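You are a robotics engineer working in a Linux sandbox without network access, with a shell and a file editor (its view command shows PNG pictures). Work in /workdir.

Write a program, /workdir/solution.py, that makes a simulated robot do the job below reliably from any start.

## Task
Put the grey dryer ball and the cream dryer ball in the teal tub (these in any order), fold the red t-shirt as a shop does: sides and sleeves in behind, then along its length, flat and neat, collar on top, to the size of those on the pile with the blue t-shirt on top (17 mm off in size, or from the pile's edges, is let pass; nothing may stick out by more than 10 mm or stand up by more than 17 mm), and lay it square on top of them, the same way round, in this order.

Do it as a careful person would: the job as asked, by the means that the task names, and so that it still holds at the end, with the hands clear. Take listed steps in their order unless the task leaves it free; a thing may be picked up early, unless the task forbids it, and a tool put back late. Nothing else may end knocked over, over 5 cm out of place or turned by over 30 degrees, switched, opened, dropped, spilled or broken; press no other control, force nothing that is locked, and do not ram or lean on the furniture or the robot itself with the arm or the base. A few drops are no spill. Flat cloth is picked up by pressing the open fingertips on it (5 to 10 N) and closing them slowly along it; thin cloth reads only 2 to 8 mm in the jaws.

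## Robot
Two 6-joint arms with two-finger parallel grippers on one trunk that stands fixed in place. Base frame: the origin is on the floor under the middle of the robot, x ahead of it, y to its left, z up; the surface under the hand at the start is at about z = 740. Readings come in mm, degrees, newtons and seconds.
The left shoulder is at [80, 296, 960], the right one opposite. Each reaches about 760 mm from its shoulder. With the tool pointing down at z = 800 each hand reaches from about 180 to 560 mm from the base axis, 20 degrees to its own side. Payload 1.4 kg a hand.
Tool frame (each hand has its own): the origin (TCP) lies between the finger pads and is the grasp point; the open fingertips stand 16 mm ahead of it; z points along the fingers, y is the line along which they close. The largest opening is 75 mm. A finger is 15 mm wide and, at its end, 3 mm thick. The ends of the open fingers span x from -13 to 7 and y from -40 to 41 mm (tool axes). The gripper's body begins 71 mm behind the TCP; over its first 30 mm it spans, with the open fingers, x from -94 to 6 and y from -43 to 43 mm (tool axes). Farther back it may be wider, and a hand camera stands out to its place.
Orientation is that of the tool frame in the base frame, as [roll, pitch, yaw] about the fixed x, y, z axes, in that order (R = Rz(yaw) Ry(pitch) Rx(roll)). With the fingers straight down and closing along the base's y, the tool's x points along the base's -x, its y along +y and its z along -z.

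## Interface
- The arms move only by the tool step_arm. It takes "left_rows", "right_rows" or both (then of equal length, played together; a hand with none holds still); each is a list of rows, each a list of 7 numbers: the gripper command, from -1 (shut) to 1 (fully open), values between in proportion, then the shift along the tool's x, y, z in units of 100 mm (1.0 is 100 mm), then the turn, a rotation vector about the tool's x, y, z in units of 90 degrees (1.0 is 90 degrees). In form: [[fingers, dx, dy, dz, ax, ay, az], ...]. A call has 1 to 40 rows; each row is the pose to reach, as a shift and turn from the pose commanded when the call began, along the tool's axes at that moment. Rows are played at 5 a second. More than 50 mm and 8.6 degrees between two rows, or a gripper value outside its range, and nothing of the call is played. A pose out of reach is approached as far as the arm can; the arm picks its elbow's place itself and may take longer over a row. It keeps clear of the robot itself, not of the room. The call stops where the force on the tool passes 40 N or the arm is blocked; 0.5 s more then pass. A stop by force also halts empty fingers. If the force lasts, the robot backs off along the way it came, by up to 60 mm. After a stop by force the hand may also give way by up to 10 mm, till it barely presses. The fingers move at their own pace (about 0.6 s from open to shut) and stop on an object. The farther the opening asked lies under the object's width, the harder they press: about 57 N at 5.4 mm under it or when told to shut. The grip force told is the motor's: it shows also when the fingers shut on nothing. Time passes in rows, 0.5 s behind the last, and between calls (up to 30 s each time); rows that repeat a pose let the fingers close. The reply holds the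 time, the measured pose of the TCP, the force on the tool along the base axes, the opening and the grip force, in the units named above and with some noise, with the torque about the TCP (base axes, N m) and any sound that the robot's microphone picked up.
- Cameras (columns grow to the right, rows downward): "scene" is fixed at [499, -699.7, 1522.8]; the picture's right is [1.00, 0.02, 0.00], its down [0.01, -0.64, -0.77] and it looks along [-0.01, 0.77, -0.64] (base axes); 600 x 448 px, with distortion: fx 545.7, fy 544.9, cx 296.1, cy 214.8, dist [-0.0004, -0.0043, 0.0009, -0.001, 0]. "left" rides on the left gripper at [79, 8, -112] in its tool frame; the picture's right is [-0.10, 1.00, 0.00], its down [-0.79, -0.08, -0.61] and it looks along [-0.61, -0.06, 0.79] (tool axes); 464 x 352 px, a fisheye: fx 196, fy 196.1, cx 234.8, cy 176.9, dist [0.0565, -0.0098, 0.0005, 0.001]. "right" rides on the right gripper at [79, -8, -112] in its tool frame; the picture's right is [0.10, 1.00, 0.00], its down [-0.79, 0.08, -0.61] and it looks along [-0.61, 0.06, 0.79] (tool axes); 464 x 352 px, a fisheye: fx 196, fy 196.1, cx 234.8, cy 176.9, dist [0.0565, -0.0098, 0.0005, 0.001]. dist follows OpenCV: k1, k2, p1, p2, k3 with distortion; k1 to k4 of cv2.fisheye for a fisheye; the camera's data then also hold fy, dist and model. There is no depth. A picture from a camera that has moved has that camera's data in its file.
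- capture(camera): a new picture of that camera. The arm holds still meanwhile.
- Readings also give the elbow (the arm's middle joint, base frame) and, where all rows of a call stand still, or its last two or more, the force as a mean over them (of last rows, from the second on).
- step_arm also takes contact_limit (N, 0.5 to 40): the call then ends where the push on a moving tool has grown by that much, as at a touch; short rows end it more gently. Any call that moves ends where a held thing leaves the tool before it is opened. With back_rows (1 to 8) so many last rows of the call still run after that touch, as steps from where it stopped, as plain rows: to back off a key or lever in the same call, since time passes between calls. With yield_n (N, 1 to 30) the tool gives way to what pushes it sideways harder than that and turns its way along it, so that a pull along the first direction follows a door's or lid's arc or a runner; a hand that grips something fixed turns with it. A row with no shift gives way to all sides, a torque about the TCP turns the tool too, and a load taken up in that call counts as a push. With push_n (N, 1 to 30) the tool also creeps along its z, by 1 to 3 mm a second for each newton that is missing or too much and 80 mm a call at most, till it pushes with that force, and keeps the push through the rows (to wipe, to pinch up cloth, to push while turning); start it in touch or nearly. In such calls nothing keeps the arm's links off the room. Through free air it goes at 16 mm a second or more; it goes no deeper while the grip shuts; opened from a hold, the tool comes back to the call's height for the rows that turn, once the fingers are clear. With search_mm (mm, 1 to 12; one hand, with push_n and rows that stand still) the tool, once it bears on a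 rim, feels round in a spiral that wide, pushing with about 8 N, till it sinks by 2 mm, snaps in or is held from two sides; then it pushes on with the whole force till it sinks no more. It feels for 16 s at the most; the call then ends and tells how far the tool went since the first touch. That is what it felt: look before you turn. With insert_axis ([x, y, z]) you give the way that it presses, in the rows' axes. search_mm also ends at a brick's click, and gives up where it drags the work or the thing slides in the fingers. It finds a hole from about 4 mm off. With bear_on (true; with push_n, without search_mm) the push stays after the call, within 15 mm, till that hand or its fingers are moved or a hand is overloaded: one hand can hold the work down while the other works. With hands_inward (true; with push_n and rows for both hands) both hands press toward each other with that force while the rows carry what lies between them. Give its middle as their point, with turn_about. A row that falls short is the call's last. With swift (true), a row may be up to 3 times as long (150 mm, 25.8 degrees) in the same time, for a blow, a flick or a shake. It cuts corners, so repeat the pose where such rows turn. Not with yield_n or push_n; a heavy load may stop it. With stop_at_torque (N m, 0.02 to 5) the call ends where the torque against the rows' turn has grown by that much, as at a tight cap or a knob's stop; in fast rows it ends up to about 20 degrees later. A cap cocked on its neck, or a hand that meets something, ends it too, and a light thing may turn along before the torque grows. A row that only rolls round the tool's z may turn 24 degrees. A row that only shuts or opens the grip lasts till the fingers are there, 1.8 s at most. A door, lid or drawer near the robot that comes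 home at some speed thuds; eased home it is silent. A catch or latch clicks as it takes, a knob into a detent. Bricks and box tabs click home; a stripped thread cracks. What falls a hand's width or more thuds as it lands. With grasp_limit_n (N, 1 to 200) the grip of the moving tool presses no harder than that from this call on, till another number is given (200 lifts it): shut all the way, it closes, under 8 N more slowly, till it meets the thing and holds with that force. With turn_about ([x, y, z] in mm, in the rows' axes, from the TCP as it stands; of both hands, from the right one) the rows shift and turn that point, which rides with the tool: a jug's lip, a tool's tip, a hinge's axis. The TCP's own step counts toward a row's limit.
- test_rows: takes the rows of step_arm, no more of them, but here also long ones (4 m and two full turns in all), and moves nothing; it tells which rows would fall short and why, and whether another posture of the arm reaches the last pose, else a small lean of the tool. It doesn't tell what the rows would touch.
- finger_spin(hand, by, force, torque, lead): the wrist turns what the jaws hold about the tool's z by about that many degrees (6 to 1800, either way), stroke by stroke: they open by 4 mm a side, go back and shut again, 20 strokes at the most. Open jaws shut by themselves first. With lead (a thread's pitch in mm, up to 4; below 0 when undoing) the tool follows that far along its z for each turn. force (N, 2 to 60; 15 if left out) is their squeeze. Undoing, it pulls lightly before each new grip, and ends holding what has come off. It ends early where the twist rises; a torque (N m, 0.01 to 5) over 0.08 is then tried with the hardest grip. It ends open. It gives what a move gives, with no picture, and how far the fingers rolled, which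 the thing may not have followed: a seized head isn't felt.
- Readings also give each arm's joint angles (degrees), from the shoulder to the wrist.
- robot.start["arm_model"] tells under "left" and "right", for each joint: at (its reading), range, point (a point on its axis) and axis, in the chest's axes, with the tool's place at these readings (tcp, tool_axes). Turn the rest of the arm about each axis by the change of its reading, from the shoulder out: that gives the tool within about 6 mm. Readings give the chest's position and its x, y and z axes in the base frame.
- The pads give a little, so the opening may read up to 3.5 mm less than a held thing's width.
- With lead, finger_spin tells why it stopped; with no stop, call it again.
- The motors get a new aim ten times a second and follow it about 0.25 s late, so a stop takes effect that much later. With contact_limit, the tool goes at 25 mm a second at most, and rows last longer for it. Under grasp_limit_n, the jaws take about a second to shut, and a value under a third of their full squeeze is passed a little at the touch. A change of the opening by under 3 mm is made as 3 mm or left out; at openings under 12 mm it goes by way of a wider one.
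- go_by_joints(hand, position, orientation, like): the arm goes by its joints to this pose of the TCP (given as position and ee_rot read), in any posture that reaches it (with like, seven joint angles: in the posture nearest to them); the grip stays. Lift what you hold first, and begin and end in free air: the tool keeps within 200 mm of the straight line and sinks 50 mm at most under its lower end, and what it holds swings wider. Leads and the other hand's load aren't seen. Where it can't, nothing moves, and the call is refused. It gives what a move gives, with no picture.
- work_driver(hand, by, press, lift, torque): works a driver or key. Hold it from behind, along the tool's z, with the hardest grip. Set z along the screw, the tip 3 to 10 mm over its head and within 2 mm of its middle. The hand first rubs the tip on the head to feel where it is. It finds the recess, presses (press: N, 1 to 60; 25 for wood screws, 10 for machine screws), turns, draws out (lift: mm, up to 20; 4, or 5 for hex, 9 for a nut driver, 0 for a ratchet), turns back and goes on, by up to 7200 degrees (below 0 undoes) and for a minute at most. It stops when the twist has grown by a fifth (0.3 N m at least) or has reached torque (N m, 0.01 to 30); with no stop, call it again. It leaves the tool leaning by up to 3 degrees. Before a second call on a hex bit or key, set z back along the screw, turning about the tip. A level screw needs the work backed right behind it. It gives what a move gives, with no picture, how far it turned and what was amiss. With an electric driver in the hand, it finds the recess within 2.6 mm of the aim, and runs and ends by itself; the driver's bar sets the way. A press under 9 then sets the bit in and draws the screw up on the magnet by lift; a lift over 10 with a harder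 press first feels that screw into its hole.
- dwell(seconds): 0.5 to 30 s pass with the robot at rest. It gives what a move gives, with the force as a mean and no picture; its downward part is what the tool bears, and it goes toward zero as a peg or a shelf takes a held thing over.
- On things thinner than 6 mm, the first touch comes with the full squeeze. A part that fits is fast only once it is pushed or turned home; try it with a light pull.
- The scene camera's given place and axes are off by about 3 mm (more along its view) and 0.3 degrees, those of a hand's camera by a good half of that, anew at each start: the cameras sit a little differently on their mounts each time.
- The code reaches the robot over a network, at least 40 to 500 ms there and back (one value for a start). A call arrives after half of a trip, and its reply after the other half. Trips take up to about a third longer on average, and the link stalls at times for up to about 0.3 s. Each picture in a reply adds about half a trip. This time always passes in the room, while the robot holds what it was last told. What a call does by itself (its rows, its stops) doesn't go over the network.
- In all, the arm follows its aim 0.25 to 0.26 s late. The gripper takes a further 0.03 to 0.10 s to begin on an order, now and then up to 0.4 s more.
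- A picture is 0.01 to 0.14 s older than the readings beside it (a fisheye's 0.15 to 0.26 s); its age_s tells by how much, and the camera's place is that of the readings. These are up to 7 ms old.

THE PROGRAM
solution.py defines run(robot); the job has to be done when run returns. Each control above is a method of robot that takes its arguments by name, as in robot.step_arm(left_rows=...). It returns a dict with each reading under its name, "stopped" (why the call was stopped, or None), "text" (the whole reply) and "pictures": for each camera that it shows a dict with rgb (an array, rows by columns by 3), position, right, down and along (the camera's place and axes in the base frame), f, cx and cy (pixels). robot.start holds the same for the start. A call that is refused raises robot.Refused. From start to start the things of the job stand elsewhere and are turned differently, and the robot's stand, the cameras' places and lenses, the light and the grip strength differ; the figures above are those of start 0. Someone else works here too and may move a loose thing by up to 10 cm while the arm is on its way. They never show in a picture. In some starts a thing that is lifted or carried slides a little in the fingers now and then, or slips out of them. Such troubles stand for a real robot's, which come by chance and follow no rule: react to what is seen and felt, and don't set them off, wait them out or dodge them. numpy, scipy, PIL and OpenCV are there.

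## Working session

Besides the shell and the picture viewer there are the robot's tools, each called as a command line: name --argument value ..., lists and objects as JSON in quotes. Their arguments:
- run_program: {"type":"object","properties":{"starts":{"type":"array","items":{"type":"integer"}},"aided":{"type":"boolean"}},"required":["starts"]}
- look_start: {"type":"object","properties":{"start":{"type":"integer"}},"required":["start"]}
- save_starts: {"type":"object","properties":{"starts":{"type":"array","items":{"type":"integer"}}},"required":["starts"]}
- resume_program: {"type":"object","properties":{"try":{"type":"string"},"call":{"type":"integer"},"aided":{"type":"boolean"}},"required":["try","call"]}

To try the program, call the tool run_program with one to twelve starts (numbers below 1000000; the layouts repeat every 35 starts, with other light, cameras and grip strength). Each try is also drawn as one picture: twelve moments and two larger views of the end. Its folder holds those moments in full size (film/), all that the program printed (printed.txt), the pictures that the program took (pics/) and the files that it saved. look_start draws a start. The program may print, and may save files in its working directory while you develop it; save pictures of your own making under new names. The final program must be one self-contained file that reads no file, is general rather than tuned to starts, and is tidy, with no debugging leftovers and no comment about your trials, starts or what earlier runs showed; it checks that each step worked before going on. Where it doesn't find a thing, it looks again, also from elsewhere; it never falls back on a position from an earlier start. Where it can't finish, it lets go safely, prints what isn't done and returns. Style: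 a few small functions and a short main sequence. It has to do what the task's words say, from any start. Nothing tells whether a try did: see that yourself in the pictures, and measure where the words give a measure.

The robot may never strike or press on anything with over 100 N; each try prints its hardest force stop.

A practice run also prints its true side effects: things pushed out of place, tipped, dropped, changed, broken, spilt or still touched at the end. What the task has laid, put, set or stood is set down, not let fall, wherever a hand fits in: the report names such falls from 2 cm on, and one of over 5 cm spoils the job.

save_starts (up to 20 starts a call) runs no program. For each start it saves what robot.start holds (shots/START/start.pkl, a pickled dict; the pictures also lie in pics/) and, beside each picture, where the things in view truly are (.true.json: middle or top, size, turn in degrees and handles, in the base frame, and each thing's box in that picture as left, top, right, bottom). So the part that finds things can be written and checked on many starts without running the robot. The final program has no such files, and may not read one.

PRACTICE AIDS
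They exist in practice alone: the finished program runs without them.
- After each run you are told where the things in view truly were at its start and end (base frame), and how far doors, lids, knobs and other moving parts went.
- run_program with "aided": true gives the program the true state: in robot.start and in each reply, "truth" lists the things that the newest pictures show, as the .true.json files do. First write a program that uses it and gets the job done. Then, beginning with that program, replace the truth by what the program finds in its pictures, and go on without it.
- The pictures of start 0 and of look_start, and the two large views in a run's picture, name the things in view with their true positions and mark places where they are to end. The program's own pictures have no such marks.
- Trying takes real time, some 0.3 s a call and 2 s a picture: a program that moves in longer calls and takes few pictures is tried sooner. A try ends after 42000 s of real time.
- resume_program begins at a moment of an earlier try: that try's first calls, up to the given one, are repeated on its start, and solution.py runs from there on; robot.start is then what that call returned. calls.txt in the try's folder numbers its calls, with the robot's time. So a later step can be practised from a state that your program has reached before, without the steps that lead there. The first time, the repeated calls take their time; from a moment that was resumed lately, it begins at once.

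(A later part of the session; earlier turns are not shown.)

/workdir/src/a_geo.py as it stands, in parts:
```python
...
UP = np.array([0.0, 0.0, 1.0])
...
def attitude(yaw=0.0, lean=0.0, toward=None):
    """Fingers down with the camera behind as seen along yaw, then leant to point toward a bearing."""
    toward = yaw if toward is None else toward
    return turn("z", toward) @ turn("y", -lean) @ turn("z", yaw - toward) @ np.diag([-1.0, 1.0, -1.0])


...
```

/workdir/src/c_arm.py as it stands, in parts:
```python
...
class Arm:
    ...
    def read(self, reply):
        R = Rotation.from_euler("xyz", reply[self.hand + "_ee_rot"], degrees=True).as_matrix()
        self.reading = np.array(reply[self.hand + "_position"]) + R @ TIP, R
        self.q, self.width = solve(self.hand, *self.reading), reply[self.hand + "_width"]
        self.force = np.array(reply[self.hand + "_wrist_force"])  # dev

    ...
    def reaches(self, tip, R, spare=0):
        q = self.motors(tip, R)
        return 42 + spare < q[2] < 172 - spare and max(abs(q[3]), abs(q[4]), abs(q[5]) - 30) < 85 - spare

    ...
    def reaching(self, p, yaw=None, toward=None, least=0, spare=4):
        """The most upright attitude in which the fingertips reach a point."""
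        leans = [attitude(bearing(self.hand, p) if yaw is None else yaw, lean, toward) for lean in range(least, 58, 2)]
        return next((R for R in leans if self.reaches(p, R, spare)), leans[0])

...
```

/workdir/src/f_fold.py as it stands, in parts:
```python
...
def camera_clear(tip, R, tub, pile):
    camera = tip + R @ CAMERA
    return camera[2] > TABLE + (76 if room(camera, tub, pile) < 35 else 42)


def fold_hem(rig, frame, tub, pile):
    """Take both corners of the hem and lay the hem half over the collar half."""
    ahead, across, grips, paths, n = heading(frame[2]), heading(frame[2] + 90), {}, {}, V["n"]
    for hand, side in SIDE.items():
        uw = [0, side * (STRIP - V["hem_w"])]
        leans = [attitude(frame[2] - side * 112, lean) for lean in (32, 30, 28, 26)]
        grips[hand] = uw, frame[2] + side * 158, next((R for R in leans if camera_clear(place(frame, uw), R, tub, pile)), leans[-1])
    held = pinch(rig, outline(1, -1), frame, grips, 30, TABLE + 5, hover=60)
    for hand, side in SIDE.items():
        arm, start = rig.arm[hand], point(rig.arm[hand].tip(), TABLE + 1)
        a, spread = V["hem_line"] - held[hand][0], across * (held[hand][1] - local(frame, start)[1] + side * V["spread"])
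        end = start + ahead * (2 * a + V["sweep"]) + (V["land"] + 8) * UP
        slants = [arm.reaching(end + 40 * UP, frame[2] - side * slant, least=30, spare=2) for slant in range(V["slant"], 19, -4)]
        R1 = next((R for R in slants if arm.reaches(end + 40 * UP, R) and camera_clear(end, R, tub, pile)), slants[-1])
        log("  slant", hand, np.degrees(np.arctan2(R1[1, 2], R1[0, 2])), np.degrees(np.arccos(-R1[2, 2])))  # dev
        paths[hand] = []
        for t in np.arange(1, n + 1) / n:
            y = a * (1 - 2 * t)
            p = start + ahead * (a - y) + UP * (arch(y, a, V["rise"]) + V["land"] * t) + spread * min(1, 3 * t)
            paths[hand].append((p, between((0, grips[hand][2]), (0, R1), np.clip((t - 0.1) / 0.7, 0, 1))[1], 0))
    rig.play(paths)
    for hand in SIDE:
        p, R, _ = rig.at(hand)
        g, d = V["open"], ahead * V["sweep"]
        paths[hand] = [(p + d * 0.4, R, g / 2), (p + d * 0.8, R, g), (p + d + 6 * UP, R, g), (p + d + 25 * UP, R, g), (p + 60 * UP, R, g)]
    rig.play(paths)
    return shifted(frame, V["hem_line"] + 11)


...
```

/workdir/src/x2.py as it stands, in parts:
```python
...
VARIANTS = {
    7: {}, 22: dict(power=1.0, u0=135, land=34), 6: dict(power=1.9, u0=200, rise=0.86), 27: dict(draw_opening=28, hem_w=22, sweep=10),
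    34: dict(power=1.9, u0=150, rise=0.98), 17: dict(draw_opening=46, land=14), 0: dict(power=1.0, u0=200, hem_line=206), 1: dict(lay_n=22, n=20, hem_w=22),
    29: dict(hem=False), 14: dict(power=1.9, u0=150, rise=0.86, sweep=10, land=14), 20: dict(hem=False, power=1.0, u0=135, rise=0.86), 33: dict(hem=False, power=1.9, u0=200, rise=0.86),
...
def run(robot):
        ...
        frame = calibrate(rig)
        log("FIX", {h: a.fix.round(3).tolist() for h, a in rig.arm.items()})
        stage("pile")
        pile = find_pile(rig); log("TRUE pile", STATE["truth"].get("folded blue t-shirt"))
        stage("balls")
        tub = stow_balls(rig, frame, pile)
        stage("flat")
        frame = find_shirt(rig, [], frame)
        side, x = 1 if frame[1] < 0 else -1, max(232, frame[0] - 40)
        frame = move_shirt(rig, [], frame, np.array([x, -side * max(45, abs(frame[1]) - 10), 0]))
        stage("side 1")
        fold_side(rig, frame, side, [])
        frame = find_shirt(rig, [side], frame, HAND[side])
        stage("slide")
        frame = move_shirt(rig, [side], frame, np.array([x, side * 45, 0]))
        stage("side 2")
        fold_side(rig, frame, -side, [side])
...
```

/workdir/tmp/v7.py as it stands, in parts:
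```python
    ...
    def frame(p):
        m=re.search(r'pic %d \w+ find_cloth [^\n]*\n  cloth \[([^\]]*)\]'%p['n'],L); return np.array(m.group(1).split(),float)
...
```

```bash
cd /workdir; python - <<'E'
def sub(f, pairs):
    s=open(f).read()
    for a,b in pairs:
        assert s.count(a)==1,(f,a,s.count(a))
        s=s.replace(a,b)
    open(f,'w').write(s)
sub('src/f_fold.py',[("attitude(frame[2] - side * 112, lean) for lean in (32, 30, 28, 26)","attitude(frame[2] - side * 102, lean) for lean in (32, 30, 28)"),
("frame[2] + side * 158, next","frame[2] + side * 168, next"),
("if arm.reaches(end + 40 * UP, R) and camera_clear(end, R, tub, pile))","if arm.reaches(end + 25 * UP, R) and R[2, 2] < -0.74 and camera_clear(end, R, tub, pile))"),
("arm.reaching(end + 40 * UP, frame[2]","arm.reaching(end + 25 * UP, frame[2]")])
sub('src/x2.py',[("roll=-3","roll=3"),("hem_w=22, sweep=10","hem_w=9, sweep=10"),("n=20, hem_w=22","n=20, hem_w=18"),("x = 1 if frame[1] < 0 else -1, max(232,","x = 1 if frame[1] < 0 else -1, max(234,")])
E
./build.sh x2.py; python dev/fake2.py 7 27 0 1 14 2>&1 | grep -v back;  SOFT=1 SEED=2 python dev/fake2.py 7 22 6 27 34 17 0 1 29 14 20 33 2>&1 | sed "s/('balls', 'l', 'tip teal'): -[0-9]*, //" | grep -v -E "slant|swing"
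```

```text
7 time 312
    {('balls', 'l', 'tip teal'): -25, ('side 1', 'fore', 'fore'): 126, ('side 1', 'hand', 'cam'): 120, ('side 1', 'finger', 'cam'): 133, ('side 2', 'fore', 'fore'): 125, ('side 2', 'cam', 'hand'): 119, ('length', 'bodies'): 47, ('draw', 'r', 'tip fold'): 19}
    length  slant left -64.0 42.0
    length  slant right 64.0 42.0
27 time 336
    {('balls', 'l', 'tip teal'): -25, ('side 1', 'fore', 'fore'): 127, ('side 1', 'cam', 'hand'): 120, ('side 2', 'fore', 'fore'): 125, ('side 2', 'hand', 'cam'): 119, ('draw', 'r', 'tip fold'): 19}
    length  slant left -64.0 40.00000000000001
    length  slant right 68.0 42.0
0 time 307
    {('balls', 'l', 'tip teal'): -25, ('side 1', 'fore', 'fore'): 121, ('side 1', 'hand', 'cam'): 124, ('side 2', 'fore', 'fore'): 126, ('side 2', 'cam', 'hand'): 123, ('length', 'bodies'): 47, ('draw', 'r', 'tip fold'): 19}
    length  slant left -56.0 42.0
    length  slant right 56.0 42.0
1 time 314
    {('balls', 'l', 'tip teal'): -25, ('side 1', 'fore', 'fore'): 125, ('side 1', 'hand', 'cam'): 119, ('side 2', 'fore', 'fore'): 125, ('side 2', 'cam', 'hand'): 119, ('length', 'bodies'): 39, ('length', 'finger', 'finger'): 127, ('draw', 'r', 'tip fold'): 21}
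    length  slant left -64.0 42.0
    length  slant right 64.0 42.0
14 time 330
    {('balls', 'l', 'tip teal'): -25, ('flat', 'finger', 'cam'): 128, ('side 1', 'cam', 'hand'): 128, ('side 2', 'fore', 'fore'): 126, ('side 2', 'hand', 'cam'): 123, ('length', 'bodies'): 55, ('draw', 'r', 'tip fold'): 18}
    length  slant left -56.00000000000001 38.00000000000001
    length  slant right 68.0 40.00000000000001
7 time 309
    {('side 1', 'wrist', 'fore'): 128, ('side 1', 'fore', 'fore'): 113, ('side 1', 'hand', 'cam'): 125, ('side 2', 'fore', 'fore'): 118, ('side 2', 'cam', 'wrist'): 133, ('side 2', 'cam', 'hand'): 107, ('length', 'bodies'): 38, ('length', 'finger', 'finger'): 127, ('draw', 'r', 'tip fold'): 12}
    side 1  back -10
    side 2  back -16
    side 2  OUT OF RANGE right [250.  112.5 786. ] [58.5 80.7 20.7 90.2  6.9 55.4]
22 time 335
    {('side 1', 'fore', 'fore'): 121, ('side 1', 'cam', 'hand'): 114, ('side 2', 'fore', 'fore'): 124, ('side 2', 'hand', 'cam'): 110, ('side 2', 'finger', 'cam'): 132, ('length', 'bodies'): 54, ('length', 'finger', 'finger'): 126, ('draw', 'r', 'tip fold'): 19}
    side 1  back -16
    side 2  back -14
6 time 314
    {('flat', 'cam', 'finger'): 111, ('side 1', 'fore', 'fore'): 109, ('side 1', 'hand', 'cam'): 106, ('side 1', 'finger', 'cam'): 131, ('slide', 'finger', 'cam'): 114, ('side 2', 'fore', 'fore'): 111, ('side 2', 'cam', 'hand'): 130, ('length', 'bodies'): 37, ('length', 'finger', 'finger'): 128, ('draw', 'r', 'tip fold'): 12}
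    side 1  back -10
    side 1  OUT OF RANGE left [ 250.  -112.5  786. ] [-57.1  82.5  14.6  93.1  -2.3 -57.9]
    side 2  back -12
    draw  OUT OF RANGE right [ 335. -115. 1015.] [ 29.7   8.1  85.   84.6  -3.  122.1]
27 time 332
    {('side 1', 'cam', 'hand'): 125, ('side 2', 'fore', 'fore'): 132, ('side 2', 'hand', 'cam'): 131}
    side 1  back -10
    side 2  back -10
    draw  OUT OF RANGE right [ 335. -115. 1015.] [ 24.1  12.3  79.2  91.1   4.2 107.1]
34 time 310
    {('side 1', 'fore', 'fore'): 129, ('side 1', 'hand', 'cam'): 134, ('side 2', 'fore', 'fore'): 131, ('side 2', 'cam', 'hand'): 124, ('side 2', 'cam', 'finger'): 134, ('length', 'bodies'): 53}
    side 1  back -10
    side 2  back -10
    draw  OUT OF RANGE right [ 335. -115. 1015.] [ 26.5  10.7  80.   90.1   2.4 113.4]
17 time 332
    {('side 1', 'fore', 'fore'): 128, ('side 1', 'cam', 'hand'): 129, ('side 2', 'fore', 'fore'): 129, ('side 2', 'hand', 'cam'): 119, ('length', 'bodies'): 51, ('length', 'finger', 'finger'): 129, ('draw', 'r', 'tip fold'): 24}
    side 1  back -12
    side 2  back -10
0 time 303
    {('flat', 'r', 'plate'): -2, ('side 1', 'hand', 'cam'): 121, ('side 1', 'finger', 'cam'): 130, ('draw', 'r', 'tip fold'): 22}
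    side 1  back -10
    side 2  back -10
1 time 310
    {('flat', 'cam', 'finger'): 133, ('side 1', 'fore', 'fore'): 132, ('side 1', 'hand', 'cam'): 133, ('side 2', 'fore', 'fore'): 122, ('side 2', 'cam', 'hand'): 115, ('side 2', 'cam', 'finger'): 128, ('length', 'bodies'): 49, ('draw', 'r', 'tip fold'): 22}
    side 1  back -12
    side 2  back -10
29 time 324
    {('flat', 'l', 'plate'): 6, ('side 1', 'fore', 'fore'): 133, ('side 1', 'cam', 'hand'): 123, ('side 1', 'cam', 'finger'): 125, ('side 2', 'fore', 'fore'): 128, ('side 2', 'hand', 'cam'): 125, ('length', 'l', 'camfloor'): -5, ('length', 'bodies'): 38, ('length', 'finger', 'finger'): 128, ('draw', 'r', 'tip fold'): 24}
    side 1  back -10
    side 2  back -10
14 time 329
    {('flat', 'l', 'plate'): -8, ('flat', 'finger', 'cam'): 132, ('side 1', 'fore', 'fore'): 131, ('side 1', 'cam', 'hand'): 116, ('side 1', 'cam', 'finger'): 124, ('side 2', 'fore', 'fore'): 127, ('side 2', 'hand', 'cam'): 132, ('length', 'finger', 'finger'): 134, ('draw', 'r', 'tip fold'): 19}
    side 1  back -12
    side 2  back -10
20 time 327
    {('flat', 'finger', 'cam'): 127, ('side 1', 'fore', 'fore'): 115, ('side 1', 'cam', 'hand'): 121, ('side 2', 'fore', 'fore'): 121, ('side 2', 'hand', 'cam'): 107, ('side 2', 'finger', 'cam'): 127, ('length', 'l', 'camfloor'): -3, ('length', 'finger', 'finger'): 110, ('length', 'bodies'): 36, ('draw', 'r', 'tip fold'): 20}
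    side 1  back -18
    side 2  back -10
33 time 325
    {('flat', 'finger', 'cam'): 121, ('flat', 'l', 'plate'): 6, ('side 1', 'fore', 'fore'): 131, ('side 1', 'cam', 'hand'): 126, ('side 2', 'fore', 'fore'): 129, ('side 2', 'hand', 'cam'): 114, ('side 2', 'finger', 'cam'): 126, ('length', 'l', 'camfloor'): -1, ('length', 'r', 'camfloor'): -3, ('length', 'finger', 'finger'): 116, ('length', 'bodies'): 36, ('draw', 'r', 'tip fold'): 19}
    side 1  back -14
    side 2  back -10
```

```bash
cd /workdir && ls && ls src dev tmp && cat build.sh && wc -l src/* && cat src/a_geo.py src/c_arm.py
```

```text
build.sh
calan.py
calan2.py
calfit.pkl
dev
fr.py
kin.py
log.txt
outline.py
pics
runs
shots
solution.py
src
src_010
src_011
start0
tmp
tools.py
v
dev:
e1.py
e2.py
e3.py
e4.py
e5.py
e6.py
e7.py
fake.py
fake2.py
fix7.py
fold.py
lib.py
lib0.py
tops.py
vw.py

src:
0_dev.py
a_geo.py
b_see.py
c_arm.py
d_cal.py
e_ball.py
f_fold.py
x1.py
x2.py

tmp:
balls.pkl
bb.py
bb2.py
calls.pkl
clear.py
f
fix7.txt
log.txt
plan1.py
plate.py
probe.pkl
s1.py
s2.py
t.py
t1.py
t2.py
t3.py
t4.py
t5.py
top_a.pkl
top_b.pkl
top_c.pkl
v1.py
v2.py
v3.py
v4.py
v5.py
v6.py
v7.py
v8.py
v9.py
#!/bin/sh
cd /workdir/src && cat 0_dev.py a_geo.py b_see.py c_arm.py d_cal.py e_ball.py f_fold.py "$@" > ../solution.py
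   28 src/0_dev.py
  133 src/a_geo.py
  200 src/b_see.py
  184 src/c_arm.py
  129 src/d_cal.py
  118 src/e_ball.py
  237 src/f_fold.py
   77 src/x1.py
   57 src/x2.py
 1163 total
import cv2
import numpy as np
from scipy.optimize import least_squares
from scipy.spatial import cKDTree
from scipy.spatial.transform import Rotation

SIDE = {"left": 1, "right": -1}
HAND = {1: "left", -1: "right"}
TABLE = 740.0
UP = np.array([0.0, 0.0, 1.0])
TIP = np.array([-3.0, 0.0, 16.0])        # middle of the fingertips in the tool frame
WRIST = np.array([44.0, 0.0, 166.3])     # the TCP seen from the wrist, in tool axes
CAMERA = np.array([90.0, 0.0, -138.0])   # a hand's camera seen from the fingertips, in tool axes
BALL = 25.5                              # radius of a dryer ball


class Trouble(Exception):
    """A step cannot be finished."""


# ---------------------------------------------------------------- geometry

def turn(axis, degrees):
    c, s = np.cos(np.radians(degrees)), np.sin(np.radians(degrees))
    return np.array({"x": [[1, 0, 0], [0, c, -s], [0, s, c]],
                     "y": [[c, 0, s], [0, 1, 0], [-s, 0, c]],
                     "z": [[c, -s, 0], [s, c, 0], [0, 0, 1]]}[axis])


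def rotvec(v):
    return Rotation.from_rotvec(v, degrees=True).as_matrix()


def angles(R):
    return Rotation.from_matrix(R).as_rotvec(degrees=True)


def unit(v):
    return v / (np.linalg.norm(v, axis=-1, keepdims=True) + 1e-9)


def heading(degrees):
    return turn("z", degrees)[:, 0]


def point(xy, z):
    xy = np.asarray(xy, float)[..., :2]
    return np.concatenate([xy, np.full(xy.shape[:-1] + (1,), z)], -1)


def place(frame, uw, z=TABLE):
    """Base coordinates of points given along and across a frame (x, y, yaw) on the table."""
    return point(np.asarray(uw, float) @ turn("z", frame[2])[:2, :2].T + frame[:2], z)


def local(frame, xy):
    return (np.asarray(xy, float)[..., :2] - frame[:2]) @ turn("z", frame[2])[:2, :2]


def shifted(frame, u=0.0, w=0.0, yaw=0.0):
    return np.array([*place(frame, [u, w])[:2], frame[2] + yaw])


def gap(p, frame, size):
    """How far points lie outside an oblong; below zero inside it."""
    beyond = abs(local(frame, p)) - np.array(size) / 2
    return np.linalg.norm(np.maximum(beyond, 0), axis=-1) + np.minimum(beyond.max(-1), 0)


def attitude(yaw=0.0, lean=0.0, toward=None):
    """Fingers down with the camera behind as seen along yaw, then leant to point toward a bearing."""
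    toward = yaw if toward is None else toward
    return turn("z", toward) @ turn("y", -lean) @ turn("z", yaw - toward) @ np.diag([-1.0, 1.0, -1.0])


def bearing(hand, p):
    return np.degrees(np.arctan2(p[1] - 300 * SIDE[hand], p[0] - 60))


def radius(hand, p):
    return np.hypot(p[0] - 60, p[1] - 300 * SIDE[hand])


def chain(hand, q):
    """Fingertip place and attitude at these joint angles, and a point on and the direction of each joint's axis."""
    base = np.array([60.0, 300 * SIDE[hand], 960.0])
    R1 = turn("z", q[0])
    R2 = R1 @ turn("y", q[1])
    R3 = R2 @ turn("y", q[2] - 90)
    R4 = R3 @ turn("y", q[3])
    R = R4 @ turn("z", q[4]) @ turn("y", 90) @ turn("z", q[5])
    shoulder = base + R1 @ [20, 0, 0]
    elbow = shoulder + R2 @ [0, 0, 264]
    fore = elbow + R3 @ [245, 0, 60]
    wrist = fore + R4 @ [74, 0, 0]
    return (wrist + R @ (WRIST + TIP), R, np.array([base, shoulder, elbow, fore, wrist, wrist]),
            np.array([UP, R1[:, 1], R1[:, 1], R1[:, 1], R4[:, 2], R[:, 2]]))


def solve(hand, tip, R):
    """The joint angles for a fingertip pose."""
    d = np.asarray(tip, float) - R @ (WRIST + TIP) - [60, 300 * SIDE[hand], 960]
    pan = np.degrees(np.arctan2(d[1], d[0]))
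    M = turn("z", -pan) @ R
    dip = np.arctan2(-M[2, 2], M[0, 2])
    a, b = np.hypot(d[0], d[1]) - 20 - 74 * np.cos(dip), d[2] + 74 * np.sin(dip)
    bend = np.arccos(np.clip((a * a + b * b - 264 ** 2 - 252.24 ** 2) / (2 * 264 * 252.24), -1, 1))
    lift = np.degrees(np.arctan2(a, b) - np.arctan2(252.24 * np.sin(bend), 264 + 252.24 * np.cos(bend)))
    elbow = np.degrees(bend) + 13.76
    back = np.array([-np.sin(dip), 0, -np.cos(dip)])
    return np.array([pan, lift, elbow, np.degrees(dip) - lift - elbow + 90, np.degrees(np.arcsin(M[1, 2])),
                     np.degrees(np.arctan2(-M[:, 1] @ back, M[:, 0] @ back))])


def between(a, b, t):
    return a[0] + (b[0] - a[0]) * t, a[1] @ rotvec(angles(a[1].T @ b[1]) * t)


def glide(start, tip=None, R=None, opening=None, step=40.0):
    """Even steps (fingertip place, attitude, opening) from one state of a hand to another."""
    end = (start[0] if tip is None else np.asarray(tip, float), start[1] if R is None else R,
           start[2] if opening is None else opening)
    way, turning = np.linalg.norm(end[0] - start[0]), np.linalg.norm(angles(start[1].T @ end[1]))
    n = int(max(way / step, turning / 7.5, (way + 0.28 * turning) / 47)) + 1
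    return [(*between(start, end, t), start[2] + (end[2] - start[2]) * t) for t in np.arange(1, n + 1) / n]


def swing(hand, start, tip, R, opening=None):
    """Like glide, but with the joints turning evenly."""
    q0, q1 = solve(hand, *start[:2]), solve(hand, tip, R)
    n = int(max(abs(q1 - q0).max() / 6, np.linalg.norm(tip - start[0]) / 40)) + 1
    return [(*chain(hand, q0 + (q1 - q0) * t)[:2], start[2] if opening is None else opening) for t in np.arange(1, n + 1) / n]


# ---------------------------------------------------------------- arms

STIFFNESS = np.array([80, 80, 80, 10, 10, 10.0])    # of the joints, N m per radian
FRICTION = np.array([0.1, 0.5, 0.33, 0.3, 0, 0.3])  # degrees by which each joint trails its order
PARK = {hand: (np.array([270.0, 450 * side, 960]), attitude(25 * side)) for hand, side in SIDE.items()}


def sag(q):
    return np.array([0, 0, 0, 0.8 * np.cos(np.radians(q[1] + q[2] + q[3] - 90)), 0, 0])


class Arm:
    """One arm's readings and its calibration: joint offsets, a shift, and its camera's shift and turn."""

    def __init__(self, hand, reply):
        self.hand, self.fix, self.slack, self.opening = hand, np.zeros(15), np.zeros(6), 75.0
        self.read(reply)
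        self.settle()
        self.astray = False

    def read(self, reply):
        R = Rotation.from_euler("xyz", reply[self.hand + "_ee_rot"], degrees=True).as_matrix()
        self.reading = np.array(reply[self.hand + "_position"]) + R @ TIP, R
        self.q, self.width = solve(self.hand, *self.reading), reply[self.hand + "_width"]
        self.force = np.array(reply[self.hand + "_wrist_force"])  # dev

    def settle(self):
        """Take the place where the arm stands as its order and aim."""
        self.order, self.aim = chain(self.hand, self.q + FRICTION * self.slack)[:2], self.pose(self.q, self.fix)

    def pose(self, q, fix):
        tip, R = chain(self.hand, q + fix[:6] + sag(q))[:2]
        return tip + fix[6:9], R

    def tip(self):
        return self.pose(self.q, self.fix)[0]

    def motors(self, tip, R):
        q = solve(self.hand, tip - self.fix[6:9], R) - self.fix[:6]
        return q - sag(q)

    def reaches(self, tip, R, spare=0):
        q = self.motors(tip, R)
        return 42 + spare < q[2] < 172 - spare and max(abs(q[3]), abs(q[4]), abs(q[5]) - 30) < 85 - spare

    def clears_trunk(self, tip, R):
        """Whether the camera stays off the trunk's plate while the fingertips press down."""
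        tip, R = chain(self.hand, self.motors(tip - 20 * UP, R))[:2]
        x, _, z = tip + R @ CAMERA
        return np.hypot(max(x - 156, 0), max(z - 855, 0)) > 34

    def reaching(self, p, yaw=None, toward=None, least=0, spare=4):
        """The most upright attitude in which the fingertips reach a point."""
        leans = [attitude(bearing(self.hand, p) if yaw is None else yaw, lean, toward) for lean in range(least, 58, 2)]
        return next((R for R in leans if self.reaches(p, R, spare)), leans[0])

    def reachable(self, p, R):
        """A pose near to the given one, at its height, that is clear of the trunk and within the joints' ranges."""
        p = np.array([max(p[0], min(270, p[0] + p[2] - 790)), p[1], p[2]])
        for _ in range(60):
            if self.motors(p, R)[2] < 48:
                p = p - 6 * heading(bearing(self.hand, p))
        limit = np.array([180, 180, 180, 80, 80, 108])
        return self.pose(np.clip(self.motors(p, R), -limit, limit), self.fix)

    def camera(self, picture, fix):
        """A picture of this hand's camera with the camera's calibrated place."""
        (tip, R), (tip0, R0) = self.pose(picture["q"], fix), chain(self.hand, picture["q"])[:2]
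        return dict(picture, position=tip + R @ (R0.T @ (picture["position"] - tip0) + fix[9:12]),
                    axes=picture["axes"] @ (R @ rotvec(fix[12:15]) @ R0.T).T)

    def orders(self, path):
        """What to order so that the fingertips follow a path and push with the forces that it names."""
        last, orders = self.motors(*self.aim), [(*self.order, self.opening)]
        for tip, R, opening, *force in path:
            q = self.motors(tip, R)
            if not self.reaches(tip, R, -5): log("  OUT OF RANGE", self.hand, tip, q)  # dev
            self.slack, last = np.clip(self.slack + (q - last) / 0.3, -1, 1), q
            if force:
                tip, _, points, axes = chain(self.hand, q)
                q = q + np.degrees(np.cross(axes, tip - points) @ force[0] / 1000 / STIFFNESS)
            orders.append((*chain(self.hand, q + FRICTION * self.slack)[:2], opening))
        return orders

    def rows(self, orders):
        p0, R0 = self.order
        return [[float(np.clip(opening / 37.5 - 1, -1, 1)), *map(float, R0.T @ (p - R @ TIP - p0 + R0 @ TIP) / 100),
                 *map(float, angles(R0.T @ R) / 90)] for p, R, opening in orders]


def row_count(a, b):
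    return int(max(np.linalg.norm(b[0] - b[1] @ TIP - a[0] + a[1] @ TIP) / 49.5,
                   np.linalg.norm(angles(a[1].T @ b[1])) / 8.3)) + 1


class Rig:
    """Both arms, moved along paths of (fingertip place, attitude, opening[, force])."""

    def __init__(self, robot):
        self.robot = robot
        self.arm = {hand: Arm(hand, robot.start) for hand in SIDE}

    def at(self, hand):
        return (*self.arm[hand].aim, self.arm[hand].opening)

    def play(self, paths, **options):
        """Play the hands' paths together; False if that was stopped or fell short."""
        n = max(map(len, paths.values()))
        coarse = {hand: self.arm[hand].orders(path + path[-1:] * (n - len(path))) for hand, path in paths.items()}
        parts = [max(row_count(v[i], v[i + 1]) for v in coarse.values()) for i in range(n)]
        fine = {hand: [(*between(v[i], v[i + 1], (k + 1) / parts[i]), v[i + 1][2]) for i in range(n) for k in range(parts[i])]
                for hand, v in coarse.items()}
        for i in range(0, sum(parts), 40):
            reply = self.robot.step_arm(**{hand + "_rows": self.arm[hand].rows(v[i:i + 40]) for hand, v in fine.items()}, **options)
            for arm in self.arm.values():
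                arm.read(reply)
            for hand, v in fine.items():
                *self.arm[hand].order, self.arm[hand].opening = v[i:i + 40][-1]
                self.arm[hand].aim = paths[hand][-1][:2]
            trace(self, reply, paths)  # dev
            if reply["stopped"] or "short by" in reply["text"]:
                for hand in paths:
                    self.arm[hand].settle()
                    self.arm[hand].astray = True
                return False
        return True

    def go(self, hand, tip=None, R=None, opening=None, step=40.0, **options):
        return self.play({hand: glide(self.at(hand), tip, R, opening, step)}, **options)

    def travel(self, hand, tip, R, opening=None, height=835):
        """Bring a hand to a pose in free air by a way above all that stands on the table."""
        arm = self.arm[hand]
        for _ in range(3):
            path = [self.at(hand)]
            if np.linalg.norm((tip - path[0][0])[:2]) > 40 or np.linalg.norm(angles(R.T @ path[0][1])) > 40:
                if path[0][0][2] < height - 10:
                    path += glide(path[-1], *arm.reachable(point(path[0][0], height), path[0][1]))
                path += swing(hand, path[-1], *arm.reachable(point(tip, max(tip[2], height)), R), opening)
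            arrived = self.play({hand: path[1:] + glide(path[-1], tip, R, opening)})
            if arrived and not arm.astray:
                return True
            if arrived:     # after a stop the order is only known again once the arm rests in free air
                arm.settle()
                arm.astray = False
        return False

    def park(self, *hands):
        for hand in hands:
            if np.linalg.norm(self.at(hand)[0] - PARK[hand][0]) > 20:
                self.travel(hand, *PARK[hand])

    def gather(self, goals, opening):
        """Bring hands to their poses one after the other."""
        self.park(*list(goals)[1:])
        for hand, (tip, R) in goals.items():
            self.travel(hand, tip, R, opening)

    def look(self, camera, calibrated=True):
        reply = self.robot.capture(camera=camera)
        picture = develop(reply["pictures"][camera])
        if camera in SIDE:
            arm = self.arm[camera]
            picture["q"] = arm.q
            picture["whole"] = np.clip(picture["rgb"] * 160, 0, 255).astype(np.uint8)  # dev
            hide_gripper(picture, *arm.reading, arm.width, arm.width > arm.opening + 30)
            if calibrated:
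                picture = arm.camera(picture, arm.fix)
        keep(self, camera, picture, reply)  # dev
        return picture

    def look_down(self, centre, hand=None, yaw=None, z=930):
        """A picture from above a place, taken by the nearer hand."""
        hand = hand or nearer(centre)
        self.park(HAND[-SIDE[hand]])
        self.travel(hand, *self.arm[hand].reachable(point(centre, z), attitude(bearing(hand, centre) if yaw is None else yaw)), 75)
        return self.look(hand)


def nearer(p):
    return "left" if p[1] > 0 else "right"
```

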